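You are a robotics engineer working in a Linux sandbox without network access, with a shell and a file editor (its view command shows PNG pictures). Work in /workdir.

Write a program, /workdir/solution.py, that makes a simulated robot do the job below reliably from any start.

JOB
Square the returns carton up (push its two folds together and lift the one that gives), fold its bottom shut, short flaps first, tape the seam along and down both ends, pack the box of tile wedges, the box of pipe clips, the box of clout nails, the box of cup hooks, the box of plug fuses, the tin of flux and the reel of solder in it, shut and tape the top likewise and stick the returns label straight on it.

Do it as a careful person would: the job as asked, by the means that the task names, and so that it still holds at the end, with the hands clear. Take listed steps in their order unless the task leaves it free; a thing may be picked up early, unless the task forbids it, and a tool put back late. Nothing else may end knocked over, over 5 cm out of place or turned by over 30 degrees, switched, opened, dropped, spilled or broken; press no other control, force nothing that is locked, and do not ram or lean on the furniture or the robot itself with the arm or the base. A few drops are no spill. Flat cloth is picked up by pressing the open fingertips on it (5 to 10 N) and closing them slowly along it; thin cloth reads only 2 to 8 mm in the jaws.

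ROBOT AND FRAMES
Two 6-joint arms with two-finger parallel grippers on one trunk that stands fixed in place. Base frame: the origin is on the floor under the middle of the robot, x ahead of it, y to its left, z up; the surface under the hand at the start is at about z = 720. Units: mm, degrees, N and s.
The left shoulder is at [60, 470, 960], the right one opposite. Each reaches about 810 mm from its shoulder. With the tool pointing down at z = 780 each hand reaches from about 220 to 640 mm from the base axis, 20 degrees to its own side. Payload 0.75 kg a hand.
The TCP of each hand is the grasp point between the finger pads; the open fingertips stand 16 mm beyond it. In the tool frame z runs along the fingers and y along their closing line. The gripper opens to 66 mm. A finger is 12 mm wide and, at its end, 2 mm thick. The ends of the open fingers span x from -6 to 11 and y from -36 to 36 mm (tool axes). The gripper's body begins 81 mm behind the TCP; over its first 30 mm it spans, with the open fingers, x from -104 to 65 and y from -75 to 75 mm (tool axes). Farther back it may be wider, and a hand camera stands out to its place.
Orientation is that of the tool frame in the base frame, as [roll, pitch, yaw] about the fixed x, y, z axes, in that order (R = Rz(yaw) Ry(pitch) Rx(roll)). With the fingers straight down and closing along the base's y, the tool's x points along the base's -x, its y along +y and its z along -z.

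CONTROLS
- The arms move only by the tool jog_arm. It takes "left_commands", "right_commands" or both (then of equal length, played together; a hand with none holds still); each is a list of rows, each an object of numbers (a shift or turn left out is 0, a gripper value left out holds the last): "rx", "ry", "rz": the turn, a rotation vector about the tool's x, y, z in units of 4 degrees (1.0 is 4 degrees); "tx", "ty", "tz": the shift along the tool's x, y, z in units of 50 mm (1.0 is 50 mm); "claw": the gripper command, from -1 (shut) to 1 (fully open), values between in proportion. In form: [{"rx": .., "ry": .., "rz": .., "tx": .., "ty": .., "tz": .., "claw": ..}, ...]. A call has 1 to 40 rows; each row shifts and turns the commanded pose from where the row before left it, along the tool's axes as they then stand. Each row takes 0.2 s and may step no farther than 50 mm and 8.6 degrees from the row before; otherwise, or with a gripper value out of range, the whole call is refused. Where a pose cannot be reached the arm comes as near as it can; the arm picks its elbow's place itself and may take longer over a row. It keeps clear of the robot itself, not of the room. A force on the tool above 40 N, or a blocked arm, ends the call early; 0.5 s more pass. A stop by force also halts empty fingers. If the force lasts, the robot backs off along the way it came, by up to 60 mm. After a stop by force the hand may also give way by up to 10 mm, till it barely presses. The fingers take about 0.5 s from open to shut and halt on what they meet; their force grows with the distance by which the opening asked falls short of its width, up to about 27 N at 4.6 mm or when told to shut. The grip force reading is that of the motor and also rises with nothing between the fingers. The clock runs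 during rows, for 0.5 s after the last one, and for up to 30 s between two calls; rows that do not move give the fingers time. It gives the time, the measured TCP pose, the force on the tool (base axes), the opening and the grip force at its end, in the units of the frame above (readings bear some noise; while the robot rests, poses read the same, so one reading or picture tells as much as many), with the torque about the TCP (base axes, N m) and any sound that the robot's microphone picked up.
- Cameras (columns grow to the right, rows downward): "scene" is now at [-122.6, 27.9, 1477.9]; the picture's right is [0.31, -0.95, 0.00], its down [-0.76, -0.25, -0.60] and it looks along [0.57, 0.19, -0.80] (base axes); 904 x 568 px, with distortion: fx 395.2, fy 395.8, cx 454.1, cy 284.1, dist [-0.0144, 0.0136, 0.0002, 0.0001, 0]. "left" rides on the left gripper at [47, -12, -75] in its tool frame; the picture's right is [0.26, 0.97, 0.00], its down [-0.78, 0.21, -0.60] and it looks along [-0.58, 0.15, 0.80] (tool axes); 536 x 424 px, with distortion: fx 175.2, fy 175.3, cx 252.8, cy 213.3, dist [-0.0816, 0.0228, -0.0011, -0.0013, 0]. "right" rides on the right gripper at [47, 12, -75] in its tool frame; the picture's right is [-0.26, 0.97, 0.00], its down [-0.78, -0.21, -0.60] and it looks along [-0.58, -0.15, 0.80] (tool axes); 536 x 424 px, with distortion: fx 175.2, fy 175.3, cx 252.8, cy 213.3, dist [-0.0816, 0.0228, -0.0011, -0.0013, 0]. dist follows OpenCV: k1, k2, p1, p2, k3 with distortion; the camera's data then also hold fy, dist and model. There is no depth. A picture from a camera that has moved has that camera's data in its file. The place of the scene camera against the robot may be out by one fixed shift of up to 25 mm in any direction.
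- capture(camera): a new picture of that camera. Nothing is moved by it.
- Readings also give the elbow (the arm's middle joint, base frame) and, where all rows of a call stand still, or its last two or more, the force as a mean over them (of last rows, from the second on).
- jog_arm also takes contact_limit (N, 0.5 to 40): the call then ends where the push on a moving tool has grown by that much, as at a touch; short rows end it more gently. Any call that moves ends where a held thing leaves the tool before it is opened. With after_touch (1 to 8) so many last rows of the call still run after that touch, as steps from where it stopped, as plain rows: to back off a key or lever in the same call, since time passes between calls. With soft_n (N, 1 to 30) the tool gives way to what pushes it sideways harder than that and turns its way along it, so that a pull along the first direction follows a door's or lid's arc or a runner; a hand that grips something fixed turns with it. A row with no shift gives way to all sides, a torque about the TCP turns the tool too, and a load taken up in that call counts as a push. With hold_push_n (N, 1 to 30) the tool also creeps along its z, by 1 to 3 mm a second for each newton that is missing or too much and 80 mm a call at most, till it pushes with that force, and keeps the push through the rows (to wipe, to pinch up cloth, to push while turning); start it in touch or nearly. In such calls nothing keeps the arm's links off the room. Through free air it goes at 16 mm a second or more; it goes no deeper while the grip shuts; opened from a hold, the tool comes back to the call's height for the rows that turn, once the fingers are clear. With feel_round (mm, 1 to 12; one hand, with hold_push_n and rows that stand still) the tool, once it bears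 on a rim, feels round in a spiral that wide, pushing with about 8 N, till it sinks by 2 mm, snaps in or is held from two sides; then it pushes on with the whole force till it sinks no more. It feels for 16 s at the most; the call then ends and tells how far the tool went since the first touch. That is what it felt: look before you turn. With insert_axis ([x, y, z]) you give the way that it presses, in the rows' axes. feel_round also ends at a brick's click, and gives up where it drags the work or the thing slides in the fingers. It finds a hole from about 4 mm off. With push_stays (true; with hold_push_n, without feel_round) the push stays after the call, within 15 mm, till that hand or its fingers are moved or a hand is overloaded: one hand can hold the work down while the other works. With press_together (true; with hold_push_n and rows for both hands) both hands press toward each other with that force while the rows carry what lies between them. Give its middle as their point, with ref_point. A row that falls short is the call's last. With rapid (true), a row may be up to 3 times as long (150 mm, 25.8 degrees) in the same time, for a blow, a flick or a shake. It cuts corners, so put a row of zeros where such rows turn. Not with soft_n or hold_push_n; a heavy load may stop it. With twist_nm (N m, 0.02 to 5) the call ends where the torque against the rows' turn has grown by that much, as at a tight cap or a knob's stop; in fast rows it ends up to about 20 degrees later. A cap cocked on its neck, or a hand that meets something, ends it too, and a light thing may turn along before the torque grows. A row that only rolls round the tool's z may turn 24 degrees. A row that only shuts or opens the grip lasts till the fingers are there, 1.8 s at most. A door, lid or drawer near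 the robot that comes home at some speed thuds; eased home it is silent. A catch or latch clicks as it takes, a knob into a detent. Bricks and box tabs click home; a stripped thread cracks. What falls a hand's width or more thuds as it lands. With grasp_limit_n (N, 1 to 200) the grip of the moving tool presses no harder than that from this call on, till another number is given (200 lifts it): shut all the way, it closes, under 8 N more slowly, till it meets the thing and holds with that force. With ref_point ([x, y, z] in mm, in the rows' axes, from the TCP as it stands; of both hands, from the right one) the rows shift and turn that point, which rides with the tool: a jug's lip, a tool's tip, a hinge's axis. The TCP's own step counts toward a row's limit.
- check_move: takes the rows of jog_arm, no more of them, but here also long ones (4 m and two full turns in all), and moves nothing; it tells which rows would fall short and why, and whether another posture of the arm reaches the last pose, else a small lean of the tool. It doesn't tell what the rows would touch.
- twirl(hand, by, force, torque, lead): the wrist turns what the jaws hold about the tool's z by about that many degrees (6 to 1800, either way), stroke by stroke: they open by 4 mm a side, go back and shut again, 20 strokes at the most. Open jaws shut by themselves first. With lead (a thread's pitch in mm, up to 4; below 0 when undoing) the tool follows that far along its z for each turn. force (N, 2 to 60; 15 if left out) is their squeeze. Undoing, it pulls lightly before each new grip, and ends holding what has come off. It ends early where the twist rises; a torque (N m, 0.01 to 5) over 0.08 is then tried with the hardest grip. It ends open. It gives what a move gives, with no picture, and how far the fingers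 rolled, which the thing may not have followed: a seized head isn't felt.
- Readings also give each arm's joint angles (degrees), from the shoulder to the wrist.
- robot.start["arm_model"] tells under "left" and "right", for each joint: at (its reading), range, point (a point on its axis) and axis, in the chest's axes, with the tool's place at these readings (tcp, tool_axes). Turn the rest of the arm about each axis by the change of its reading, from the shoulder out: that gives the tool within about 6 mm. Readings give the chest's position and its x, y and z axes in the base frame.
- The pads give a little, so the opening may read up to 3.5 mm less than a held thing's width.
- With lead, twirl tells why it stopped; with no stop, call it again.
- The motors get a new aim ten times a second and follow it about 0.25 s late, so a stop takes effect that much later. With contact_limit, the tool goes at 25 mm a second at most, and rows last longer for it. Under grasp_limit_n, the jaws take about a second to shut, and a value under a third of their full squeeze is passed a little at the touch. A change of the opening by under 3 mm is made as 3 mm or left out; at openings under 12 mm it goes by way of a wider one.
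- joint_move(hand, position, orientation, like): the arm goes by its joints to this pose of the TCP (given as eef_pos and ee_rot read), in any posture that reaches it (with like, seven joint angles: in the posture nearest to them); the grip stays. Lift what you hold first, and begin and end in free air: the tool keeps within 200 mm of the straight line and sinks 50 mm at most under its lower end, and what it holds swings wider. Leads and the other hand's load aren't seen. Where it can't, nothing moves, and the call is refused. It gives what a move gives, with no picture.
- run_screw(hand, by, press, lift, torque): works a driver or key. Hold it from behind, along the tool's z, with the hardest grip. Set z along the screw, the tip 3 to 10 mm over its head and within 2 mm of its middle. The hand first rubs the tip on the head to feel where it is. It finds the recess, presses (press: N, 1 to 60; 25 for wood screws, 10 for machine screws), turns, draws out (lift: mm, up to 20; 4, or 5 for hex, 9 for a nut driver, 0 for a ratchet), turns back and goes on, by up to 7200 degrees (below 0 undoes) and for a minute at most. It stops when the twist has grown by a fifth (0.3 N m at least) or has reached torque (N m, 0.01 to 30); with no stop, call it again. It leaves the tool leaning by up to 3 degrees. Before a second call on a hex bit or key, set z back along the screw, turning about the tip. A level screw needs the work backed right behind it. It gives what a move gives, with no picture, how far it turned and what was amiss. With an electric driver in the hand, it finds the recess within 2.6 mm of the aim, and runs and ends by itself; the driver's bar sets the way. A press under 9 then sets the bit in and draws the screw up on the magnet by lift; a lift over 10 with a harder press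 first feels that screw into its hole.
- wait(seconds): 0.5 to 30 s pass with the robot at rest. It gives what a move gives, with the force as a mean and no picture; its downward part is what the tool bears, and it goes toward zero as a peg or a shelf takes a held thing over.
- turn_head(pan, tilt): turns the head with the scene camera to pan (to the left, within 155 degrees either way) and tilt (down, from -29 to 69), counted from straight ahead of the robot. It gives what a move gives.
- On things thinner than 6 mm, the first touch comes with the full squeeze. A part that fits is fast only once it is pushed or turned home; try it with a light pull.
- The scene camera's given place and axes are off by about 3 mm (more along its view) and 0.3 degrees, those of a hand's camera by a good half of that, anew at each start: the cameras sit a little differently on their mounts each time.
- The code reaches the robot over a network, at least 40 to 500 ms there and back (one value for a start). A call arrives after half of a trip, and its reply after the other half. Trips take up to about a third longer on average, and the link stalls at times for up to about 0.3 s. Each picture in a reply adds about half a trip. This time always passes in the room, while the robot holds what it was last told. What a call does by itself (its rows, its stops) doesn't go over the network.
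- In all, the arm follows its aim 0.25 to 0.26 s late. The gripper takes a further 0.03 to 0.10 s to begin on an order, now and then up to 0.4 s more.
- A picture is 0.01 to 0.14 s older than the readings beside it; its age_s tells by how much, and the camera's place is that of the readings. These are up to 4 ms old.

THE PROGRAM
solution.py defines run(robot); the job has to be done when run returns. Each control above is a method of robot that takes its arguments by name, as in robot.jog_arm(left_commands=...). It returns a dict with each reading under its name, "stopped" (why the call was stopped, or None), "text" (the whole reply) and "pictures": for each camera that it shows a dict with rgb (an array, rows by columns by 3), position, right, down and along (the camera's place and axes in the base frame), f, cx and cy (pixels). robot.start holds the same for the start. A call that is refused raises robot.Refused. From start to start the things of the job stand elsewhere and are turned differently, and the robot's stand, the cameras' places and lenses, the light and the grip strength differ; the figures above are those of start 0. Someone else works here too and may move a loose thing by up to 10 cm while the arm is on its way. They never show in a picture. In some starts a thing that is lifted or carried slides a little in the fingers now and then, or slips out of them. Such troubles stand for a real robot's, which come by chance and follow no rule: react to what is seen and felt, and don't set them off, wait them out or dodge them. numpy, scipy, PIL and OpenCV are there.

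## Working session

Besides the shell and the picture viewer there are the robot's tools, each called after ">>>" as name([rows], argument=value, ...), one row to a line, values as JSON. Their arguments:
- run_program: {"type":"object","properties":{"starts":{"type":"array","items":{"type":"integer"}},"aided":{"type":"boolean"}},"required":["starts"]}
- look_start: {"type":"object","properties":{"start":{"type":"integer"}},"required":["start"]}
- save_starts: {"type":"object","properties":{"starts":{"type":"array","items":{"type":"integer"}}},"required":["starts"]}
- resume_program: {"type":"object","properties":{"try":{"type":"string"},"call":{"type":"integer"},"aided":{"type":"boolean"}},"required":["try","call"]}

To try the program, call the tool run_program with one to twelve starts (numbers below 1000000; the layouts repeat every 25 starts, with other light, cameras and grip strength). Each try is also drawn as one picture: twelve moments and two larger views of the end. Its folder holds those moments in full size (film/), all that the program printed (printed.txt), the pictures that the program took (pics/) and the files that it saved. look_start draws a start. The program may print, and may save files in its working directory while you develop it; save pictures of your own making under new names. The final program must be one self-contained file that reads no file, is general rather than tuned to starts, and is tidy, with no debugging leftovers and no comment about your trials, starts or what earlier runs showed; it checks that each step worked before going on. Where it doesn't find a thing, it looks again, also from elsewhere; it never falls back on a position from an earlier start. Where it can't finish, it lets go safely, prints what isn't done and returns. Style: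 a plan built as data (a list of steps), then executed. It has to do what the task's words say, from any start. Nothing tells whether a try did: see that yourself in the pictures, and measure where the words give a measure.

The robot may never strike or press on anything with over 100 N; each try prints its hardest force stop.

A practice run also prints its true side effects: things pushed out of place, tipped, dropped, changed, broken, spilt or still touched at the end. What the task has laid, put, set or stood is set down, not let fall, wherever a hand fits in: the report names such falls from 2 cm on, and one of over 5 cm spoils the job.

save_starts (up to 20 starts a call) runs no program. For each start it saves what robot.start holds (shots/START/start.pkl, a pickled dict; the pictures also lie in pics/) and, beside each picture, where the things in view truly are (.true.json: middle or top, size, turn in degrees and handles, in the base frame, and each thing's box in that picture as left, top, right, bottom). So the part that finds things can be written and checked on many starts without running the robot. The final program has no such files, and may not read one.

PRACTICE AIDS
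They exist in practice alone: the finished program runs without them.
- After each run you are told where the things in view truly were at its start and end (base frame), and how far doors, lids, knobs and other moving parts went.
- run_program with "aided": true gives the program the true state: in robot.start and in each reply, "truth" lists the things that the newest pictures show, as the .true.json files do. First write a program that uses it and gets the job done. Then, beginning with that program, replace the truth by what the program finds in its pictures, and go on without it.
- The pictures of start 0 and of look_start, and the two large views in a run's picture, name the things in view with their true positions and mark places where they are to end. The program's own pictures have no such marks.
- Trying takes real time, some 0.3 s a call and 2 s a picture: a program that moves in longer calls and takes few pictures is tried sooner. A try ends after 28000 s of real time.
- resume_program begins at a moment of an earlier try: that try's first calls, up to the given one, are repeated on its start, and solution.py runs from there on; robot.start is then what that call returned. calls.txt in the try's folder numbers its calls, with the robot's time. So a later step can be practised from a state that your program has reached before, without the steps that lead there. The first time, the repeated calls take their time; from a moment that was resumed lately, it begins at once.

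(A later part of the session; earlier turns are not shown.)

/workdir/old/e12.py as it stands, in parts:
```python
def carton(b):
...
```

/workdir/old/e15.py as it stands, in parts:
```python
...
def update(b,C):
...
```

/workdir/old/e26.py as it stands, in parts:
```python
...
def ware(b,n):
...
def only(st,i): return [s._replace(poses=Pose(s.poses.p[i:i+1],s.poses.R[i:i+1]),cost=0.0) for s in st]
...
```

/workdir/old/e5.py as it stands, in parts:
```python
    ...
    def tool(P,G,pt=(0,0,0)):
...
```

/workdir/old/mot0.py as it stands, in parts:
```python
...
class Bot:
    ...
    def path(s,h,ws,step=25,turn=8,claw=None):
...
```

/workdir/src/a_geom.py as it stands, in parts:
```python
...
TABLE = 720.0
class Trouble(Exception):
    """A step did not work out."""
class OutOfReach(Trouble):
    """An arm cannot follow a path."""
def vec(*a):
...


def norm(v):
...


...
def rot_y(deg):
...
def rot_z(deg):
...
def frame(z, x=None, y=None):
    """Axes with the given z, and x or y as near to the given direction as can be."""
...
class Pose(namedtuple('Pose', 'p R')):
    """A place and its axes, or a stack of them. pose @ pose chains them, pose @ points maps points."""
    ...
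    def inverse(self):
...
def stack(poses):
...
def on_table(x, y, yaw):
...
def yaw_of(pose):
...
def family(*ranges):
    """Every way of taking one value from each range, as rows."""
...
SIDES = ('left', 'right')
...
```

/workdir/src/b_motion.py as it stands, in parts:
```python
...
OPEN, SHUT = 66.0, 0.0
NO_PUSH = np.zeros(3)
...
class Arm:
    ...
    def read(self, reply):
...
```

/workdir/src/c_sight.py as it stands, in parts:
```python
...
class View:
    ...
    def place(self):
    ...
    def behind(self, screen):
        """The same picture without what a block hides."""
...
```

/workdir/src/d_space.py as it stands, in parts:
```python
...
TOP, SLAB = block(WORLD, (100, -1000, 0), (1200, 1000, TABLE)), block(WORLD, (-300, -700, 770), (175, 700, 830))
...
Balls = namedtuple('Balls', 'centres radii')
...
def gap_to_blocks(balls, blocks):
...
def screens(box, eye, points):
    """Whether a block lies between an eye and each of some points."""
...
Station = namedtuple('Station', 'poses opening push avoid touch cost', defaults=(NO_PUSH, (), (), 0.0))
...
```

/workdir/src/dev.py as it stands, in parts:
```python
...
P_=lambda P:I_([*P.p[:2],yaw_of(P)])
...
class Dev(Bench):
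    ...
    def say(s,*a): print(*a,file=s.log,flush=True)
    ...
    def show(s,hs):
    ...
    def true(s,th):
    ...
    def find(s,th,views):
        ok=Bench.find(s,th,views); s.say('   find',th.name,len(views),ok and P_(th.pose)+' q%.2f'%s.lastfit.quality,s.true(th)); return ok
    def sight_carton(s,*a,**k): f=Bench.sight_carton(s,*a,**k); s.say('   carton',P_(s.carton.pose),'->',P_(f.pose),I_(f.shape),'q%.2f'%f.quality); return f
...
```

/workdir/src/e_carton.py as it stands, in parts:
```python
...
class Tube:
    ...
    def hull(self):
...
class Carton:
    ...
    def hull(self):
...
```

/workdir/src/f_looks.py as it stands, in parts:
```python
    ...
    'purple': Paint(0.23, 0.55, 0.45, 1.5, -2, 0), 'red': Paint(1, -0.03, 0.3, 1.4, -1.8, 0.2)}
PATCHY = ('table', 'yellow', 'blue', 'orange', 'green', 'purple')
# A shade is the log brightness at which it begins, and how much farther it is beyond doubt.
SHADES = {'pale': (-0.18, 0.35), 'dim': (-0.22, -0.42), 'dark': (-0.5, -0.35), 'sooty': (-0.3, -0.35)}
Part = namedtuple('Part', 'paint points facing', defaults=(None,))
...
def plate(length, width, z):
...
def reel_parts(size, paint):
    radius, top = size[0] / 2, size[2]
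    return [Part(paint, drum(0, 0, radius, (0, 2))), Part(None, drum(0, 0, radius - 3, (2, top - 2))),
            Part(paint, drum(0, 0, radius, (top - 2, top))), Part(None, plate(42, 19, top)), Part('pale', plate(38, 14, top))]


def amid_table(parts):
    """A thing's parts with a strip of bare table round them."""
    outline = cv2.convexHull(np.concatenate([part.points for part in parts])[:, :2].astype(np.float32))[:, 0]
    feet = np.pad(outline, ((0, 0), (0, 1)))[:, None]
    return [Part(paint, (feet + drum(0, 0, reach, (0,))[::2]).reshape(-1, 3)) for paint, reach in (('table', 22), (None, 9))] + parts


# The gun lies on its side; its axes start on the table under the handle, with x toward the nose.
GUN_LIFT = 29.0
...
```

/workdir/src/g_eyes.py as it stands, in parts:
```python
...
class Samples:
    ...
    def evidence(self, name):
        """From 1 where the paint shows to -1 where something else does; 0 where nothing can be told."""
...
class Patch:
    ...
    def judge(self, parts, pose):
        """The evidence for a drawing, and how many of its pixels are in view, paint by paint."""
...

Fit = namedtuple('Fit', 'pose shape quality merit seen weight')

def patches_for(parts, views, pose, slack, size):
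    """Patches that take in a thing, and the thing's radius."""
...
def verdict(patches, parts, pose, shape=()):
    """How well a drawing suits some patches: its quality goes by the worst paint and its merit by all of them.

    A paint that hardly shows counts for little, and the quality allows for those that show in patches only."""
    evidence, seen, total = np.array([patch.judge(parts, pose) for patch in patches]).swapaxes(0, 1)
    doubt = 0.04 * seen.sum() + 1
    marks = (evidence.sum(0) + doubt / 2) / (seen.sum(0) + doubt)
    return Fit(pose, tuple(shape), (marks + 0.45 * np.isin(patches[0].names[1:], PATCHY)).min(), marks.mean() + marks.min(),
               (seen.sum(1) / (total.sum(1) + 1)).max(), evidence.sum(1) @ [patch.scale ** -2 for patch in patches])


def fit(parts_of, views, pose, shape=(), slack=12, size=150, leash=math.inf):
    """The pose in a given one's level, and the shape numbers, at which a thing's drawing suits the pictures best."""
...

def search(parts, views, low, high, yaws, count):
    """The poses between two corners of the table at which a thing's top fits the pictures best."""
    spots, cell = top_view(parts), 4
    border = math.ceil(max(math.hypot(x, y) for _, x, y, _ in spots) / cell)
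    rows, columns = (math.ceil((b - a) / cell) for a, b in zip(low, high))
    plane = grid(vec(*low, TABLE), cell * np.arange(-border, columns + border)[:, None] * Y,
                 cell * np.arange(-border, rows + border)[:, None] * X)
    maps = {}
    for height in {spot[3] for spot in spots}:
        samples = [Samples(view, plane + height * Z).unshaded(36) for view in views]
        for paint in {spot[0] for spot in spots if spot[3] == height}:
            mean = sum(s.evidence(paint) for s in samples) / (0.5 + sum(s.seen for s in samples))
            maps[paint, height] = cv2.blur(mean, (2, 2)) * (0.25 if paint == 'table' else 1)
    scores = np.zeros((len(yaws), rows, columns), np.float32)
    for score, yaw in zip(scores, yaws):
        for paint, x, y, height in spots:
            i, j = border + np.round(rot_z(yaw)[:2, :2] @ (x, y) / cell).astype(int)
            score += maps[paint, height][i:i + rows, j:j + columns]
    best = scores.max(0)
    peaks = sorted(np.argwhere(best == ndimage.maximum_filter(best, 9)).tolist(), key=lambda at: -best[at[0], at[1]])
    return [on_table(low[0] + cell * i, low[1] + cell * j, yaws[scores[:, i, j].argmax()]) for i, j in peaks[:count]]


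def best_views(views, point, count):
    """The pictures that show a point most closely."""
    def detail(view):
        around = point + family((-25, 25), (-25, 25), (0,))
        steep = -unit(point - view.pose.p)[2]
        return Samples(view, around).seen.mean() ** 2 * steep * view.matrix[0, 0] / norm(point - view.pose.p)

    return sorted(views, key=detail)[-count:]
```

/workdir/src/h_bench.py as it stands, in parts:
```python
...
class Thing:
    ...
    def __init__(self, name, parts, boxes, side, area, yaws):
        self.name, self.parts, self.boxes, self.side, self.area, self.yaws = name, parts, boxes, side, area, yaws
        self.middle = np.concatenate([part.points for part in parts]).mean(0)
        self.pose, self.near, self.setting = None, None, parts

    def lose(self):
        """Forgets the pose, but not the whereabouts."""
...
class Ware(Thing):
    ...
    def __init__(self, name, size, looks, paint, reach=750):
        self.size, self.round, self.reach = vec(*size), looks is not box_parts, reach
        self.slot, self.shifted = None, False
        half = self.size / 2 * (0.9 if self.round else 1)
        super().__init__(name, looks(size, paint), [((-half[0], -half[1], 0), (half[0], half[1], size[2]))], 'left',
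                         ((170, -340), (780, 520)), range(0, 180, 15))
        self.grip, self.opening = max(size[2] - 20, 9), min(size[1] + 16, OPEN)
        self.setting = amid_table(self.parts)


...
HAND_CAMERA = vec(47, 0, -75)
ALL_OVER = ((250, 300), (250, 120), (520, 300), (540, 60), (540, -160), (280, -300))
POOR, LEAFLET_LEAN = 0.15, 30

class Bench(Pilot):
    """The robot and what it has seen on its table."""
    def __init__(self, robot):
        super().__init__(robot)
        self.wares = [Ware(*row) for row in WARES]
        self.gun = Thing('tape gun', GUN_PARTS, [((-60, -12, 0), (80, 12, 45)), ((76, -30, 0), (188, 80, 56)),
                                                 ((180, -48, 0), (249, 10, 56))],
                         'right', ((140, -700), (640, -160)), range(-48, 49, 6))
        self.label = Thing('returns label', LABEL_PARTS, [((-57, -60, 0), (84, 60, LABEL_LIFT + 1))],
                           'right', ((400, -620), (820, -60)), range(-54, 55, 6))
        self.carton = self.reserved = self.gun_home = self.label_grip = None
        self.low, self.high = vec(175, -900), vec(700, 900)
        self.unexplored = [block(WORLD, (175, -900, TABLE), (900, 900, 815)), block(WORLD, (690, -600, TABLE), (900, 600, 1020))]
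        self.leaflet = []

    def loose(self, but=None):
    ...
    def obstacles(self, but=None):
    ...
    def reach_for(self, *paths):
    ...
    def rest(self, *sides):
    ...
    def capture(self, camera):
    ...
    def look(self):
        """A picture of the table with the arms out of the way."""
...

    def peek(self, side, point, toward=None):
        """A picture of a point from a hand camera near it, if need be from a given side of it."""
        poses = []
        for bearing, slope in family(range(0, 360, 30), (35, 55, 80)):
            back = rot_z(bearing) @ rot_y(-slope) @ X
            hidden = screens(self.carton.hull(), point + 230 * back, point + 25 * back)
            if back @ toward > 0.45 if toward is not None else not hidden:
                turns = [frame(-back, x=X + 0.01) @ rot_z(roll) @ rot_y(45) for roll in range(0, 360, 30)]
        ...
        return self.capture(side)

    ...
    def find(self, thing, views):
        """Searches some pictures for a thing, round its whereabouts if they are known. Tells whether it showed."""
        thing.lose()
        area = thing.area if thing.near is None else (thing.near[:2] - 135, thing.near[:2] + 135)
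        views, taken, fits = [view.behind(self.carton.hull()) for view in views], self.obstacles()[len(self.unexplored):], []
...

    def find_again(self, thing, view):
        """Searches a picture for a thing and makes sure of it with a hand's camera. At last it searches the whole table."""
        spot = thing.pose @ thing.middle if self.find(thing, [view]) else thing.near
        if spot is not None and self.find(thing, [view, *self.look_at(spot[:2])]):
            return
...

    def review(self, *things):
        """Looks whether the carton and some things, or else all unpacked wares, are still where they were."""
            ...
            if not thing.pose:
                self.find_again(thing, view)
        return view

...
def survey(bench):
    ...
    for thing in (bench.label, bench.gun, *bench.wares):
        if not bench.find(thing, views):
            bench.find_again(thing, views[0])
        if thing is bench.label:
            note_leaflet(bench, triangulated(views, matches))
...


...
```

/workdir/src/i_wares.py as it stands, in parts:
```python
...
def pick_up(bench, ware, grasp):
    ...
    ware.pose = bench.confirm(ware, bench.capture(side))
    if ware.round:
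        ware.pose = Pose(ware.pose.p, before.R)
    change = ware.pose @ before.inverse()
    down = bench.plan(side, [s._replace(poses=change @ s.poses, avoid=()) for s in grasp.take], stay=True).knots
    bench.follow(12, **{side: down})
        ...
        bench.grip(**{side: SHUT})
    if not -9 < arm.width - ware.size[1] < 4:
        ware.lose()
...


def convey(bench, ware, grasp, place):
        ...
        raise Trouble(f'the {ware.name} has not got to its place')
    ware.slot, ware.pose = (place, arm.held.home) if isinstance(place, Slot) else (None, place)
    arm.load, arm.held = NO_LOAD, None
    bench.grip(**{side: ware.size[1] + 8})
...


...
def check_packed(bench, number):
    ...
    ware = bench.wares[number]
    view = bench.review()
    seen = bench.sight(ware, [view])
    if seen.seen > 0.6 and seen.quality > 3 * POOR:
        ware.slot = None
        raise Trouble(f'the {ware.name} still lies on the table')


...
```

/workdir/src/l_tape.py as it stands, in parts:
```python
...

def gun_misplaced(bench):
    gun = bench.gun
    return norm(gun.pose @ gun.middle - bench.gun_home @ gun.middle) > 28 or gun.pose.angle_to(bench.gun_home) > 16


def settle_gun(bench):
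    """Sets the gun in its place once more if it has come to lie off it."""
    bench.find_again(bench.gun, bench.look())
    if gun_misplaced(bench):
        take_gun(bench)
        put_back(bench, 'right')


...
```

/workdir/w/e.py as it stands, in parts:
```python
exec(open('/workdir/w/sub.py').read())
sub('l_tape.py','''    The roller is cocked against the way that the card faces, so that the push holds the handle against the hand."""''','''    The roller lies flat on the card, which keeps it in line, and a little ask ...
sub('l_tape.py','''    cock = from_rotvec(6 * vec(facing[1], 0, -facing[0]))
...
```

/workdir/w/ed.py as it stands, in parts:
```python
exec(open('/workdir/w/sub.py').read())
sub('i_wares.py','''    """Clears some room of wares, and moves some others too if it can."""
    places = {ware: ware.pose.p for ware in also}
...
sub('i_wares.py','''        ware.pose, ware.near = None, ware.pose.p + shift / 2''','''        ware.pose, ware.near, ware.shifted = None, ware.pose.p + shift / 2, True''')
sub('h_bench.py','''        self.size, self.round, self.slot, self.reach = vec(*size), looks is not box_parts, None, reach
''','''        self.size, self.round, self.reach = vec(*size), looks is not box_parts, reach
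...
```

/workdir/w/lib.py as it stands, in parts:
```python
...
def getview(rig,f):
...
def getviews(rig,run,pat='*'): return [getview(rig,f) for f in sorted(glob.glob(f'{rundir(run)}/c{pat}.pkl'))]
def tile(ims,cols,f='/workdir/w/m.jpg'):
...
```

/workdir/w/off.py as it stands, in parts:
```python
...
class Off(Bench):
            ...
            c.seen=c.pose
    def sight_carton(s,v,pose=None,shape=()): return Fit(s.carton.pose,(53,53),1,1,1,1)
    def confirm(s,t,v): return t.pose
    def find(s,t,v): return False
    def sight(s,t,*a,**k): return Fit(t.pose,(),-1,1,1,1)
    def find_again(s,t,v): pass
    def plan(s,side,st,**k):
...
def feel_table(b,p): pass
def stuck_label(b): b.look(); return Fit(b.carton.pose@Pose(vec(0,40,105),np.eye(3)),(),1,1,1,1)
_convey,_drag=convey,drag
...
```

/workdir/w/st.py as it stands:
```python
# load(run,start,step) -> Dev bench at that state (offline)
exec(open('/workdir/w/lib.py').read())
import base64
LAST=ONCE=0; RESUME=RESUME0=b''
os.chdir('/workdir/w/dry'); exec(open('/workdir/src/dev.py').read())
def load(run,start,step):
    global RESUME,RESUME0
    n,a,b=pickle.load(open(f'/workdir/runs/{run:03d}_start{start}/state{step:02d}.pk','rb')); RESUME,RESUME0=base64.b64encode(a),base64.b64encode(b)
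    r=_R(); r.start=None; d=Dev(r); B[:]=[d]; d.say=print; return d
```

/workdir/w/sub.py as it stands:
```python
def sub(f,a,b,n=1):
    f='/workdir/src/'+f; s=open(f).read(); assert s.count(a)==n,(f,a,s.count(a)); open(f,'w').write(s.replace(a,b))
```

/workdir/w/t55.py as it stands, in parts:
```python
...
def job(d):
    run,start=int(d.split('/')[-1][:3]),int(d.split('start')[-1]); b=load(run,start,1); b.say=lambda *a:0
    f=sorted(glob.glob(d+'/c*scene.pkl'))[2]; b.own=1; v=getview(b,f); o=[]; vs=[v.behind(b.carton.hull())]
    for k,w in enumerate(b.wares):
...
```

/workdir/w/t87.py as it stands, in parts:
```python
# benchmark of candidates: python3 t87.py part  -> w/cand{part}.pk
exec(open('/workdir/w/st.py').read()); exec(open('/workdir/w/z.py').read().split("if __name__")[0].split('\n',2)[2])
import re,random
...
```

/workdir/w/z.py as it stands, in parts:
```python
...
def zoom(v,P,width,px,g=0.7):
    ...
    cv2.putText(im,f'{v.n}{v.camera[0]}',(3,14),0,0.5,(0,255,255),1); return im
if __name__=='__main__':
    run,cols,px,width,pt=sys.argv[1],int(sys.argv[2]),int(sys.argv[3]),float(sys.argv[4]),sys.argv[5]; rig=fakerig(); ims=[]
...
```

```bash
cd /workdir; python3 - <<'E'
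exec(open('/workdir/w/sub.py').read())
sub('f_looks.py',"PATCHY = ('table', 'yellow', 'blue', 'orange', 'green', 'purple')","PATCHY = ('grey', 'print', 'yellow', 'blue', 'orange', 'green', 'purple')")
sub('f_looks.py',"SHADES = {'pale': (-0.18, 0.35), 'dim'","SHADES = {'pale': (-0.18, 0.35), 'print': (-0.35, 0.35), 'dim'")
sub('f_looks.py',"Part('pale', plate(38, 14, top))]","Part('print', plate(38, 14, top))]")
s=open('/workdir/src/f_looks.py').read(); a=s.index("def amid_table"); b=s.index("# The gun lies on its side")
open('/workdir/src/f_looks.py','w').write(s[:a]+s[b:])
sub('g_eyes.py',"Fit = namedtuple('Fit', 'pose shape quality merit seen weight')","Fit = namedtuple('Fit', 'pose shape quality merit proof seen weight')")
sub('g_eyes.py','''    """How well a drawing suits some patches: its quality goes by the worst paint and its merit by all of them.

    A paint that hardly shows counts for little, and the quality allows for those that show in patches only."""''',
'''    """How well a drawing suits some patches: its quality goes by the worst paint and its merit by all of them.

    A paint that hardly shows counts for little, and the quality allows for those that show in patches only.
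    The proof is how clearly the first paint does show."""''')
sub('g_eyes.py',"""               (seen.sum(1) / (total.sum(1) + 1)).max(), evidence.sum(1) @ [patch.scale ** -2 for patch in patches])""",
"""               evidence[:, 0].sum() / (seen[:, 0].sum() + doubt), (seen.sum(1) / (total.sum(1) + 1)).max(),
               evidence.sum(1) @ [patch.scale ** -2 for patch in patches])


def sure(seen):
    \"\"\"Whether a Fit leaves no doubt that the thing is there.\"\"\"
    return seen.seen > 0.45 and seen.quality > POOR and seen.merit > 0.6 and seen.proof > 0.25""")
sub('g_eyes.py',"Fit = namedtuple('Fit'","POOR = 0.15\nFit = namedtuple('Fit'")
sub('h_bench.py',"POOR, LEAFLET_LEAN = 0.15, 30","LEAFLET_LEAN = 30")
sub('h_bench.py',"        self.pose, self.near, self.setting = None, None, parts","        self.pose = self.near = None")
sub('h_bench.py',"        self.setting = amid_table(self.parts)\n","")
sub('h_bench.py',"        self.leaflet = []\n","        self.leaflet, self.chance = [], np.random.default_rng(0)\n")
s=open('/workdir/src/h_bench.py').read(); a=s.index("    def peek(self"); b=s.index("    def review(self")
new='''    def peek(self, side, point, toward=None, along=np.zeros(3)):
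        """A picture of a point from a hand camera near it: if need be from a given side, and rather along an axis."""
        poses, costs = [], []
        for bearing, slope in family(range(0, 360, 30), (35, 55, 80)):
            back = rot_z(bearing) @ rot_y(-slope) @ X
            hidden = screens(self.carton.hull(), point + 230 * back, point + 25 * back)
            if back @ toward > 0.45 if toward is not None else not hidden:
                turns = [frame(-back, x=X + 0.01) @ rot_z(roll) @ rot_y(45) for roll in range(0, 360, 30)]
                poses += [Pose(point + 230 * back - R @ HAND_CAMERA, R) for R in turns]
                costs += [-10 * min(abs(back @ along), 0.55)] * len(turns)
        if not poses:
            raise OutOfReach(f'the carton hides {point.round()}')
        station = Station(stack(poses), OPEN, NO_PUSH, self.obstacles() + [TOP], (), np.array(costs))
        self.reach_for(self.plan(side, [station], want=30))
        return self.capture(side)

    def look_at(self, *spots, axes=None):
        """Pictures of spots on the table, each from the nearer hand that can get there.

        They are taken roughly along the x of some axes, or else from a new side each time."""
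        views = []
        for x, y, *_ in spots:
            along = rot_z(self.chance.uniform(0, 360)) @ X if axes is None else axes @ rot_z(self.chance.uniform(-25, 25)) @ X
            for side in SIDES if y > 0 else SIDES[::-1]:
                with suppress(OutOfReach):
                    views.append(self.peek(side, vec(x, y, TABLE + 20), along=along))
                    self.rest(side)
                    break
        return views

    def sight(self, thing, views, pose=None, slack=6, size=110):
        """How a thing suits the best of some pictures, near a pose or else near where it was last seen."""
        pose, views = pose or thing.pose, [view.behind(self.carton.hull()) for view in views]
        return fit(lambda: thing.parts, best_views(views, pose @ thing.middle, 4), pose, slack=slack, size=size, leash=30)

    def leads(self, thing, views, near):
        """How a thing suits some pictures at the spots where it may lie, the best first; only near a place, if one is given."""
        area = thing.area if near is None else (near[:2] - 135, near[:2] + 135)
        poses = search(thing.parts, [view.behind(self.carton.hull()) for view in views], *area, thing.yaws, 20)
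        taken = self.obstacles()[len(self.unexplored):]
        poses = [pose for pose in poses if gap_to_blocks(Balls((pose @ thing.middle)[None], np.zeros(1)), taken) > 12]
        fits = [self.sight(thing, views, pose, slack=12, size=70) for pose in poses[:10]]
        return sorted((f for f in fits if f.seen > 0.25 and f.merit > 0.4), key=lambda f: (not sure(f), -f.merit - f.proof))

    def find(self, thing, views):
        """Finds a thing in some pictures, or else in further ones: of its whereabouts and at last of the whole table.

        A lead that leaves a doubt is looked at from close by."""
        thing.lose()
        views, near = list(views), thing.near
        for spots, around in [((), near), *[((near,), near)] * (near is not None), (ALL_OVER, None)]:
            views += self.look_at(*spots)
            for lead in self.leads(thing, views, around)[:2]:
                if not sure(lead):
                    views += self.look_at(lead.pose @ thing.middle, axes=lead.pose.R)
                seen = self.sight(thing, views, lead.pose)
                if sure(seen):
                    thing.pose = seen.pose
                    return
        raise Trouble(f'the {thing.name} is nowhere to be seen')

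'''
open('/workdir/src/h_bench.py','w').write(s[:a]+new+s[b:])
sub('h_bench.py',"                self.find_again(thing, view)","                self.find(thing, [view])")
sub('h_bench.py',"""            self.find(thing, [view])
            raise Trouble(f'the {thing.name} is not where it was')""","""            thing.lose()
            raise Trouble(f'the {thing.name} is not where it was')""")
sub('h_bench.py',"""        if not bench.find(thing, views):
            bench.find_again(thing, views[0])
""","""        bench.find(thing, views)
""")
sub('i_wares.py',"""    if ware.round:
        ware.pose = Pose(ware.pose.p, before.R)
    change = ware.pose @ before.inverse()
""","""    change = Pose(ware.pose.p - before.p, np.eye(3)) if ware.round else ware.pose @ before.inverse()
""")
sub('i_wares.py',"if not -9 < arm.width - ware.size[1] < 4:","if abs(arm.width - ware.size[1]) > 9:")
sub('i_wares.py',"""    ware.slot, ware.pose = (place, arm.held.home) if isinstance(place, Slot) else (None, place)
""","""    if isinstance(place, Slot):
        ware.slot, ware.pose = place, arm.held.home
    else:
        ware.pose = on_table(*place.p[:2], yaw_of(arm.goal @ arm.held.tool.inverse() @ arm.held.home))
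""")
sub('l_tape.py','''def gun_misplaced(bench):
    gun = bench.gun
    return''','''def gun_misplaced(bench):
    """Whether the gun is seen to lie off its place, from above and from close by."""
    gun, view = bench.gun, bench.review(bench.gun)
    bench.find(gun, [view, *bench.look_at(gun.pose @ gun.middle)])
    return''')
sub('l_tape.py','''    bench.find_again(bench.gun, bench.look())
    if gun_misplaced(bench):
        take_gun''','''    if gun_misplaced(bench):
        take_gun''')
sub('l_tape.py','''    bench.find_again(bench.gun, bench.look())
    if gun_misplaced(bench):
        raise''','''    if gun_misplaced(bench):
        raise''')
sub('dev.py',"""        ok=Bench.find(s,th,views); s.say('   find',th.name,len(views),ok and P_(th.pose)+' q%.2f'%s.lastfit.quality,s.true(th)); return ok""",
"""        Bench.find(s,th,views); s.say('   find',th.name,len(views),P_(th.pose)+' q%.2f m%.2f p%.2f'%s.lastfit[2:5],s.true(th))
    def leads(s,th,views,near):
        L=Bench.leads(s,th,views,near)
        if not L or not sure(L[0]): s.say('   leads',th.name,len(views),[P_(f.pose)+' q%.2f m%.2f p%.2f s%.2f'%f[2:6] for f in L[:2]])
        return L""")
E
sed -i 's/Fit(s.carton.pose,(53,53),1,1,1,1)/Fit(s.carton.pose,(53,53),1,1,1,1,1)/; s/Fit(t.pose,(),-1,1,1,1)/Fit(t.pose,(),-1,1,1,1,1)/; s/np.eye(3)),(),1,1,1,1)/np.eye(3)),(),1,1,1,1,1)/; s/def find(s,t,v): return False/def find(s,t,v): pass/' w/off.py; grep -n "Fit(\|_replace(" src/[a-z]_*.py | grep -v "knot\|station\|s\._replace" | head; grep -n "^def yaw_of" -A4 src/a_geom.py; grep -n "def keep_site" -B2 -A22 src/k_flaps.py
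```

```text
src/g_eyes.py:130:    return Fit(pose, tuple(shape), (marks + 0.45 * np.isin(patches[0].names[1:], PATCHY)).min(), marks.mean() + marks.min(),
src/h_bench.py:254:    lift = np.median([fit(lambda up, parts=ware.parts: [part._replace(points=part.points + up * Z) for part in parts],
141:def yaw_of(pose):
142-    return heading(pose.R[:, 0])
143-
144-
145-def family(*ranges):
250-
251-
252:def keep_site(bench, number, *things):
253-    """Looks at the table, and slides the carton to one of its sites unless it stands there."""
254-    bench.review(*things)
255-    if off_site(bench, number, 27):
256-        slide(bench, work_sites(bench)[number])
257-        bench.review(*things)
258-
259-
260-def check_site(bench, number):
261-    bench.review()
262-    if off_site(bench, number, 45):
263-        raise Trouble('the carton does not stand where it should')
```

```bash
cd /workdir; export OMP_NUM_THREADS=1 OPENBLAS_NUM_THREADS=1; python3 - <<'E'
exec(open('/workdir/w/sub.py').read())
sub('i_wares.py',"""    view = bench.review()
    seen = bench.sight(ware, [view])
    if seen.seen > 0.6 and seen.quality > 3 * POOR:
""","""    if sure(bench.sight(ware, [bench.review()])):
""")
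E
cat > w/t89.py <<'E'
# recall of leads on saved views: python3 t89.py part
exec(open('/workdir/w/st.py').read())
import re
part=int(sys.argv[1]); dirs=[d for r in(106,104,97,95) for d in sorted(glob.glob(f'/workdir/runs/{r:03d}_start*'))]
seen=set(); dd=[]
for d in dirs:
    s=int(d.split('start')[1])
    if s not in seen: seen.add(s); dd.append(d)
from collections import Counter
N=Counter()
def test(b,th,views,t,tag):
    keep=th.pose; th.pose=None; L=Bench.leads(b,th,views,None); th.pose=keep
    k='none' if not L else None
    if L:
        f=b.sight(th,views,L[0].pose); ok=[t is not None and norm((l.pose.p-t)[:2])<20 for l in L[:2]]
        k=('sure' if sure(f) and sure(L[0]) else 'lead') if ok[0] else 'FALSE' if sure(f) else 'second' if any(ok) else 'falselead'
    kind='gone' if t is None else tag[2][:5]; N[kind,k]+=1
    if k=='FALSE' or kind=='surve' and k!='sure' or kind=='scene' and k in('none','falselead'): print(tag,th.name,k,t,[P_(f.pose)+' q%.2f m%.2f p%.2f s%.2f'%f[2:6] for f in L[:2]],flush=True)
for d in dd[part::2]:
    run,start=int(d.split('/')[-1][:3]),int(d.split('start')[1]); log=open(d+'/log.txt').read(); steps={int(a):int(n) for a,n in re.findall(r'^== (\d+) .* n=(\d+)',log,re.M)}
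    if 1 not in steps: continue
    b=load(run,start,1); fs=[f for f in sorted(glob.glob(d+'/c*.pkl')) if int(os.path.basename(f)[1:4])<=57]
    b.own=1; views=[getview(b,f) for f in fs[1:]]
    things=(b.label,b.gun,*b.wares); P={t:t.pose for t in things}
    for t in things: t.pose=None
    for th in things:
        test(b,th,views,P[th].p.round(),(run,start,'survey')); th.pose=P[th]
    for st in (8,15):
        if st+1 not in steps: continue
        b=load(run,start,st); b.own=1; fs=[f for f in sorted(glob.glob(d+'/c*.pkl')) if steps[st]<int(os.path.basename(f)[1:4])<=steps[st+1]]
        sc=getview(b,[f for f in fs if 'scene' in f][0])
        for th in (b.gun,*b.wares): test(b,th,[sc],None if getattr(th,'slot',0) else th.pose.p.round(),(run,start,f'scene{st}'))
print(sorted(N.items()))
E
(timeout 570 python3 w/t89.py 0 > w/o0.txt 2>&1 &); timeout 570 python3 w/t89.py 1 > w/o1.txt 2>&1; sleep 8; cut -c1-230 w/o0.txt w/o1.txt
```

```text
(106, 152, 'survey') box of cup hooks falselead [286. 369. 720.] ['402,209,67 q0.29 m0.71 p-0.03 s1.00']
(106, 152, 'survey') box of plug fuses lead [405. 213. 720.] ['405,213,68 q0.62 m0.98 p-0.06 s1.00', '378,224,69 q0.30 m0.67 p-0.03 s1.00']
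(106, 152, 'survey') tin of flux none [549. 412. 720.] []
(106, 154, 'survey') box of cup hooks lead [284. 371. 720.] ['283,372,164 q0.62 m0.90 p0.25 s1.00']
(106, 154, 'scene15') reel of solder FALSE None ['364,-350,141 q0.48 m0.97 p0.46 s1.00']
(106, 156, 'survey') tape gun lead [ 338. -459.  720.] ['339,-457,10 q0.25 m0.72 p0.21 s1.00']
(106, 156, 'scene8') tape gun none [ 338. -459.  720.] []
(106, 156, 'scene15') tape gun none [ 338. -459.  720.] []
(106, 158, 'survey') box of clout nails lead [338. 196. 720.] ['338,196,97 q0.63 m0.86 p0.02 s1.00']
(106, 158, 'scene8') reel of solder falselead [ 568. -393.  720.] ['330,120,-160 q0.77 m1.14 p0.75 s0.32', '345,130,51 q0.60 m1.05 p0.57 s0.41']
(106, 161, 'survey') box of tile wedges lead [379. 252. 720.] ['380,252,63 q0.61 m1.11 p0.24 s1.00']
(106, 161, 'survey') box of cup hooks second [411. 349. 720.] ['447,226,90 q0.41 m0.89 p0.00 s1.00', '411,350,86 q0.58 m0.62 p0.05 s1.00']
(106, 161, 'survey') box of plug fuses lead [449. 232. 720.] ['449,231,88 q0.68 m1.13 p0.00 s1.00', '420,234,90 q0.25 m0.71 p0.00 s1.00']
(106, 161, 'survey') reel of solder none [246. 303. 720.] []
(106, 161, 'scene8') box of pipe clips none [246. 318. 720.] []
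(106, 161, 'scene8') reel of solder FALSE [255. 300. 720.] ['330,410,35 q0.86 m1.46 p0.83 s1.00', '662,157,84 q0.42 m0.94 p0.39 s1.00']
(104, 135, 'survey') box of pipe clips lead [437. 201. 720.] ['437,201,47 q0.60 m0.97 p0.17 s1.00']
(104, 140, 'survey') box of tile wedges lead [444. 179. 720.] ['444,177,86 q0.64 m0.92 p0.04 s1.00', '408,180,87 q0.29 m0.52 p-0.16 s1.00']
(104, 140, 'survey') box of clout nails lead [354. 248. 720.] ['354,247,127 q0.68 m0.97 p0.09 s1.00']
(104, 140, 'survey') box of cup hooks lead [533. 238. 720.] ['533,237,85 q0.69 m0.95 p0.14 s1.00']
(104, 140, 'scene8') reel of solder falselead [ 638. -126.  720.] ['238,192,93 q0.42 m0.93 p0.39 s0.79', '698,-97,97 q0.11 m0.55 p0.08 s0.88']
(104, 142, 'survey') box of plug fuses lead [619.  89. 720.] ['620,88,118 q0.62 m0.83 p0.19 s1.00']
(104, 142, 'scene8') box of plug fuses falselead [619.  89. 720.] ['242,-119,84 q0.37 m0.81 p0.00 s0.85', '704,-24,91 q0.30 m0.67 p0.00 s0.61']
(104, 142, 'scene15') reel of solder FALSE None ['220,-66,89 q0.38 m0.79 p0.35 s0.46', '208,321,86 q0.62 m1.06 p0.59 s0.26']
(104, 144, 'survey') box of clout nails lead [403. 255. 720.] ['403,254,95 q0.65 m1.04 p-0.05 s1.00']
(104, 144, 'scene8') reel of solder falselead [562.  59. 720.] ['266,420,85 q0.21 m0.43 p0.18 s1.00']
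(104, 147, 'survey') box of clout nails lead [352. 410. 720.] ['351,410,5 q0.55 m0.74 p0.13 s1.00']
(104, 147, 'survey') box of plug fuses lead [501. 287. 720.] ['501,287,103 q0.64 m0.88 p0.13 s1.00']
(97, 138, 'survey') box of clout nails lead [614. 282. 720.] ['615,281,84 q0.64 m1.00 p0.22 s1.00', '515,264,97 q0.20 m0.58 p-0.03 s1.00']
(97, 138, 'survey') box of cup hooks lead [258. 256. 720.] ['258,257,52 q0.62 m0.82 p0.16 s1.00', '516,264,97 q0.25 m0.68 p-0.02 s1.00']
(97, 138, 'survey') box of plug fuses lead [519. 264. 720.] ['519,265,97 q0.66 m1.34 p0.44 s1.00', '490,261,97 q0.34 m0.70 p-0.07 s1.00']
(95, 126, 'survey') tin of flux none [316.  58. 720.] []
(95, 136, 'survey') box of plug fuses lead [449. 235. 720.] ['449,234,90 q0.69 m1.15 p0.00 s1.00', '477,235,89 q0.11 m0.50 p-0.01 s1.00']
(95, 136, 'survey') reel of solder lead [329. 414. 720.] ['330,413,36 q0.23 m0.76 p0.20 s1.00', '673,168,74 q0.18 m0.65 p0.15 s1.00']
[(('gone', 'FALSE'), 2), (('gone', 'falselead'), 34), (('gone', 'none'), 34), (('scene', 'FALSE'), 1), (('scene', 'falselead'), 4), (('scene', 'lead'), 11), (('scene', 'none'), 3), (('scene', 'second'), 2), (('scene', 'sure'), 77)
(106, 157, 'scene8') box of plug fuses falselead [ 300. -444.  720.] ['649,-85,85 q0.16 m0.56 p0.00 s0.56']
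(106, 174, 'survey') box of clout nails lead [428. 156. 720.] ['428,155,48 q0.60 m1.02 p0.23 s1.00']
(104, 137, 'survey') box of tile wedges lead [456. 265. 720.] ['456,266,107 q0.66 m0.99 p0.01 s1.00', '420,255,107 q0.25 m0.55 p-0.11 s1.00']
(104, 141, 'survey') box of tile wedges lead [467. 189. 720.] ['468,190,96 q0.65 m1.01 p0.14 s1.00', '466,236,90 q0.20 m0.67 p0.00 s1.00']
(104, 141, 'survey') box of pipe clips lead [467. 292. 720.] ['467,292,88 q0.67 m1.04 p0.22 s1.00', '466,241,89 q0.23 m0.72 p0.00 s1.00']
(104, 143, 'scene15') reel of solder FALSE None ['221,0,85 q0.73 m1.54 p0.70 s0.42', '773,-290,172 q0.03 m0.42 p0.01 s1.00']
(104, 146, 'survey') box of cup hooks lead [278. 364. 720.] ['278,367,109 q0.37 m0.64 p0.16 s1.00']
(104, 149, 'survey') box of plug fuses lead [566. 112. 720.] ['565,112,76 q0.52 m1.01 p0.22 s1.00']
(97, 148, 'survey') box of pipe clips lead [267. 268. 720.] ['267,268,151 q0.48 m0.78 p0.15 s1.00']
(97, 148, 'survey') box of clout nails lead [367. 235. 720.] ['367,236,117 q0.70 m1.07 p0.12 s1.00', '337,221,116 q0.35 m0.48 p-0.15 s1.00']
(95, 128, 'scene15') reel of solder FALSE None ['738,125,67 q0.41 m0.72 p0.39 s1.00', '667,-122,94 q0.24 m0.75 p0.20 s0.58']
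(95, 145, 'survey') box of tile wedges lead [438. 237. 720.] ['438,238,93 q0.69 m1.13 p0.00 s1.00', '401,236,92 q0.39 m0.82 p0.00 s1.00']
[(('gone', 'FALSE'), 2), (('gone', 'falselead'), 35), (('gone', 'none'), 33), (('scene', 'falselead'), 1), (('scene', 'lead'), 14), (('scene', 'sure'), 75), (('surve', 'lead'), 9), (('surve', 'sure'), 117)]
```

```bash
cd /workdir; export OMP_NUM_THREADS=1 OPENBLAS_NUM_THREADS=1; cat > w/t90.py <<'E'
# rank of the truth in search, by weighting
exec(open('/workdir/w/st.py').read())
import re,inspect
src=open('/workdir/src/g_eyes.py').read(); a=src.index('def search'); b_=src.index('def best_views'); base=src[a:b_]
def variant(p):
    g=dict(globals()); exec(base.replace("cv2.blur(mean, (2, 2)) * (0.25 if paint == 'table' else 1)",f"cv2.blur(mean, (2, 2)) * (0.25 if paint == 'table' else 1) / sum(s[0]==paint for s in spots)**{p}"),g); return g['search']
V=[variant(p) for p in(0,0.5,1)]
part=int(sys.argv[1]); dirs=[d for r in(106,104,97,95) for d in sorted(glob.glob(f'/workdir/runs/{r:03d}_start*'))]
seen=set(); dd=[]
for d in dirs:
    s=int(d.split('start')[1])
    if s not in seen: seen.add(s); dd.append(d)
for d in dd[part::2]:
    run,start=int(d.split('/')[-1][:3]),int(d.split('start')[1]); log=open(d+'/log.txt').read()
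    if '== 1 ' not in log: continue
    b=load(run,start,1); fs=[f for f in sorted(glob.glob(d+'/c*.pkl')) if int(os.path.basename(f)[1:4])<=57]
    b.own=1; views=[getview(b,f).behind(b.carton.hull()) for f in fs[1:]]; T={}
    for v in views: T.update(v.truth)
    for th in (b.label,b.gun,*b.wares):
        t=vec(*T[th.name]['centre']) if th.name in T and isinstance(th,Ware) else th.pose.p; o=[]
        for vs in(views,views[-1:]):
            o.append([next((i for i,p in enumerate(f(th.parts,vs,*th.area,th.yaws,30)) if norm((p.p-t)[:2])<22),99) for f in V])
        if max(map(max,o))>1: print(start,th.name,o,flush=True)
E
(timeout 570 python3 w/t90.py 0 > w/o0.txt 2>&1 &); timeout 570 python3 w/t90.py 1 > w/o1.txt 2>&1; sleep 8; cat w/o0.txt w/o1.txt | sort -k2 | cut -c1-100
```

```text
156 box of clout nails [[0, 0, 0], [1, 1, 2]]
141 box of clout nails [[0, 0, 0], [2, 2, 2]]
142 box of clout nails [[0, 0, 0], [2, 2, 2]]
135 box of clout nails [[0, 2, 2], [2, 2, 2]]
148 box of clout nails [[1, 1, 0], [2, 2, 1]]
138 box of clout nails [[1, 1, 1], [1, 2, 2]]
144 box of clout nails [[1, 1, 1], [3, 2, 2]]
128 box of clout nails [[1, 1, 1], [3, 3, 2]]
158 box of clout nails [[1, 1, 1], [3, 3, 3]]
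145 box of clout nails [[2, 2, 2], [2, 2, 2]]
143 box of clout nails [[2, 2, 2], [2, 3, 3]]
146 box of clout nails [[2, 2, 2], [5, 5, 5]]
137 box of clout nails [[3, 3, 3], [2, 2, 2]]
159 box of clout nails [[3, 3, 3], [5, 5, 5]]
147 box of clout nails [[4, 8, 11], [6, 6, 7]]
155 box of cup hooks [[0, 0, 0], [2, 2, 1]]
126 box of cup hooks [[0, 0, 0], [2, 2, 2]]
154 box of cup hooks [[0, 0, 0], [2, 2, 2]]
148 box of cup hooks [[0, 0, 0], [2, 2, 3]]
151 box of cup hooks [[0, 0, 0], [2, 2, 3]]
146 box of cup hooks [[0, 0, 0], [2, 3, 3]]
142 box of cup hooks [[0, 0, 0], [3, 3, 3]]
150 box of cup hooks [[0, 0, 0], [3, 3, 3]]
137 box of cup hooks [[0, 0, 0], [3, 4, 4]]
140 box of cup hooks [[0, 0, 0], [4, 4, 4]]
161 box of cup hooks [[1, 1, 1], [2, 2, 2]]
159 box of cup hooks [[1, 1, 1], [3, 2, 2]]
157 box of cup hooks [[1, 1, 1], [3, 3, 3]]
158 box of cup hooks [[1, 1, 1], [3, 3, 3]]
136 box of cup hooks [[1, 1, 1], [3, 3, 4]]
156 box of cup hooks [[1, 1, 1], [6, 7, 6]]
138 box of cup hooks [[2, 2, 2], [3, 3, 3]]
149 box of cup hooks [[2, 3, 4], [5, 6, 6]]
152 box of cup hooks [[27, 19, 20], [5, 5, 5]]
174 box of cup hooks [[6, 8, 9], [4, 5, 7]]
143 box of pipe clips [[0, 0, 0], [2, 2, 2]]
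137 box of pipe clips [[1, 1, 1], [1, 2, 2]]
144 box of pipe clips [[1, 1, 1], [13, 12, 17]]
146 box of pipe clips [[1, 1, 1], [2, 2, 2]]
151 box of pipe clips [[1, 1, 1], [2, 2, 2]]
155 box of pipe clips [[1, 1, 1], [2, 3, 3]]
145 box of pipe clips [[1, 1, 1], [3, 3, 3]]
152 box of pipe clips [[1, 1, 2], [0, 0, 0]]
136 box of pipe clips [[1, 1, 2], [2, 2, 2]]
141 box of pipe clips [[2, 2, 1], [4, 5, 6]]
138 box of pipe clips [[2, 2, 2], [2, 2, 2]]
140 box of pipe clips [[2, 2, 2], [2, 2, 2]]
157 box of pipe clips [[2, 2, 2], [2, 2, 2]]
150 box of pipe clips [[2, 2, 2], [3, 3, 3]]
156 box of pipe clips [[2, 2, 2], [3, 4, 4]]
149 box of pipe clips [[2, 2, 2], [4, 4, 4]]
154 box of pipe clips [[2, 2, 2], [6, 6, 6]]
161 box of pipe clips [[3, 3, 3], [3, 4, 4]]
174 box of pipe clips [[5, 6, 8], [3, 3, 4]]
128 box of plug fuses [[0, 0, 0], [1, 1, 2]]
145 box of plug fuses [[0, 0, 0], [1, 1, 2]]
148 box of plug fuses [[0, 0, 0], [1, 2, 1]]
147 box of plug fuses [[0, 0, 0], [2, 2, 1]]
143 box of plug fuses [[0, 0, 0], [2, 2, 2]]
152 box of plug fuses [[0, 0, 0], [2, 2, 2]]
150 box of plug fuses [[0, 0, 0], [3, 3, 3]]
126 box of plug fuses [[0, 0, 0], [3, 3, 4]]
144 box of plug fuses [[0, 0, 0], [4, 3, 3]]
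151 box of plug fuses [[0, 0, 0], [4, 3, 3]]
155 box of plug fuses [[0, 0, 0], [4, 4, 3]]
140 box of plug fuses [[0, 0, 1], [2, 2, 2]]
158 box of plug fuses [[1, 0, 0], [2, 2, 2]]
159 box of tile wedges [[0, 0, 0], [1, 1, 2]]
148 box of tile wedges [[2, 2, 2], [1, 1, 1]]
156 reel of solder [[1, 0, 0], [0, 1, 2]]
136 reel of solder [[14, 6, 0], [0, 0, 0]]
161 reel of solder [[99, 3, 1], [0, 0, 0]]
144 tape gun [[0, 0, 99], [0, 0, 0]]
135 tape gun [[99, 99, 99], [0, 0, 0]]
136 tape gun [[99, 99, 99], [0, 0, 0]]
138 tape gun [[99, 99, 99], [0, 0, 0]]
140 tape gun [[99, 99, 99], [0, 0, 0]]
142 tape gun [[99, 99, 99], [0, 0, 0]]
145 tape gun [[99, 99, 99], [0, 0, 0]]
147 tape gun [[99, 99, 99], [0, 0, 0]]
149 tape gun [[99, 99, 99], [0, 0, 0]]
150 tape gun [[99, 99, 99], [0, 0, 0]]
151 tape gun [[99, 99, 99], [0, 0, 0]]
152 tape gun [[99, 99, 99], [0, 0, 0]]
156 tape gun [[99, 99, 99], [0, 0, 0]]
157 tape gun [[99, 99, 99], [0, 0, 0]]
158 tape gun [[99, 99, 99], [0, 0, 0]]
159 tape gun [[99, 99, 99], [0, 0, 0]]
161 tape gun [[99, 99, 99], [0, 0, 0]]
174 tape gun [[99, 99, 99], [0, 0, 0]]
126 tape gun [[99, 99, 99], [99, 99, 99]]
128 tape gun [[99, 99, 99], [99, 99, 99]]
153 tape gun [[99, 99, 99], [99, 99, 99]]
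144 tin of flux [[11, 6, 0], [0, 0, 0]]
138 tin of flux [[12, 0, 0], [0, 0, 0]]
152 tin of flux [[13, 0, 0], [0, 0, 0]]
174 tin of flux [[2, 0, 0], [0, 0, 0]]
147 tin of flux [[3, 0, 0], [0, 0, 0]]
```

```bash
cd /workdir; export OMP_NUM_THREADS=1 OPENBLAS_NUM_THREADS=1; cat > w/t91.py <<'E'
exec(open('/workdir/w/st.py').read()); exec(open('/workdir/w/z.py').read().split("if __name__")[0].split('\n',2)[2])
import re
ims=[]
for run,start,st,x,y in [(106,154,15,364,-350),(106,158,8,330,120),(106,161,8,662,157),(104,140,8,238,192),(104,142,15,220,-66),(104,142,15,208,321),(104,143,15,221,0),(95,128,15,738,125),(106,156,8,420,-440),(106,161,8,330,410)]:
    d=f'/workdir/runs/{run:03d}_start{start}'; log=open(d+'/log.txt').read(); steps={int(a):int(n) for a,n in re.findall(r'^== (\d+) .* n=(\d+)',log,re.M)}
    b=load(run,start,st); b.own=1; fs=[f for f in sorted(glob.glob(d+'/c*scene.pkl')) if steps[st]<int(os.path.basename(f)[1:4])]
    v=getview(b,fs[0]); ims.append(zoom(v,vec(x,y,745),400 if start==156 else 200,240))
    if start==156:
        f=b.sight(b.gun,[v]); print(f[2:]); pa,_=patches_for(b.gun.parts,[v],f.pose,0,70); print(pa[0].judge(b.gun.parts,f.pose),pa[0].names)
        for v in getviews(b,d,'*right'):
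            if v.n>57:
                f=b.sight(b.gun,[v]); 
                if f.seen>.3: print(v.n,np.round(f[2:6],2))
tile(ims,5)
E
python3 w/t91.py
```

```text
(np.float64(0.09762511921701916), np.float64(0.5064613339046463), np.float64(0.06716117287828244), np.float64(0.99906191369606), np.float64(0.0029701970558919707))
[[ -7.45  33.92  52.67]
 [341.    45.   149.  ]
 [341.    45.   149.  ]] [None, 'red', 'dim', 'tape']
152 [0.5  1.12 0.83 0.68]
158 [0.62 1.34 0.69 0.98]
161 [0.3  0.87 0.72 0.56]
352 [0.49 1.11 0.83 0.63]
358 [0.65 1.39 0.73 0.96]
361 [0.47 1.06 0.7  0.46]
422 [0.5  1.16 0.82 0.63]
426 [0.5  1.16 0.86 0.68]
(480, 1200, 3)
```

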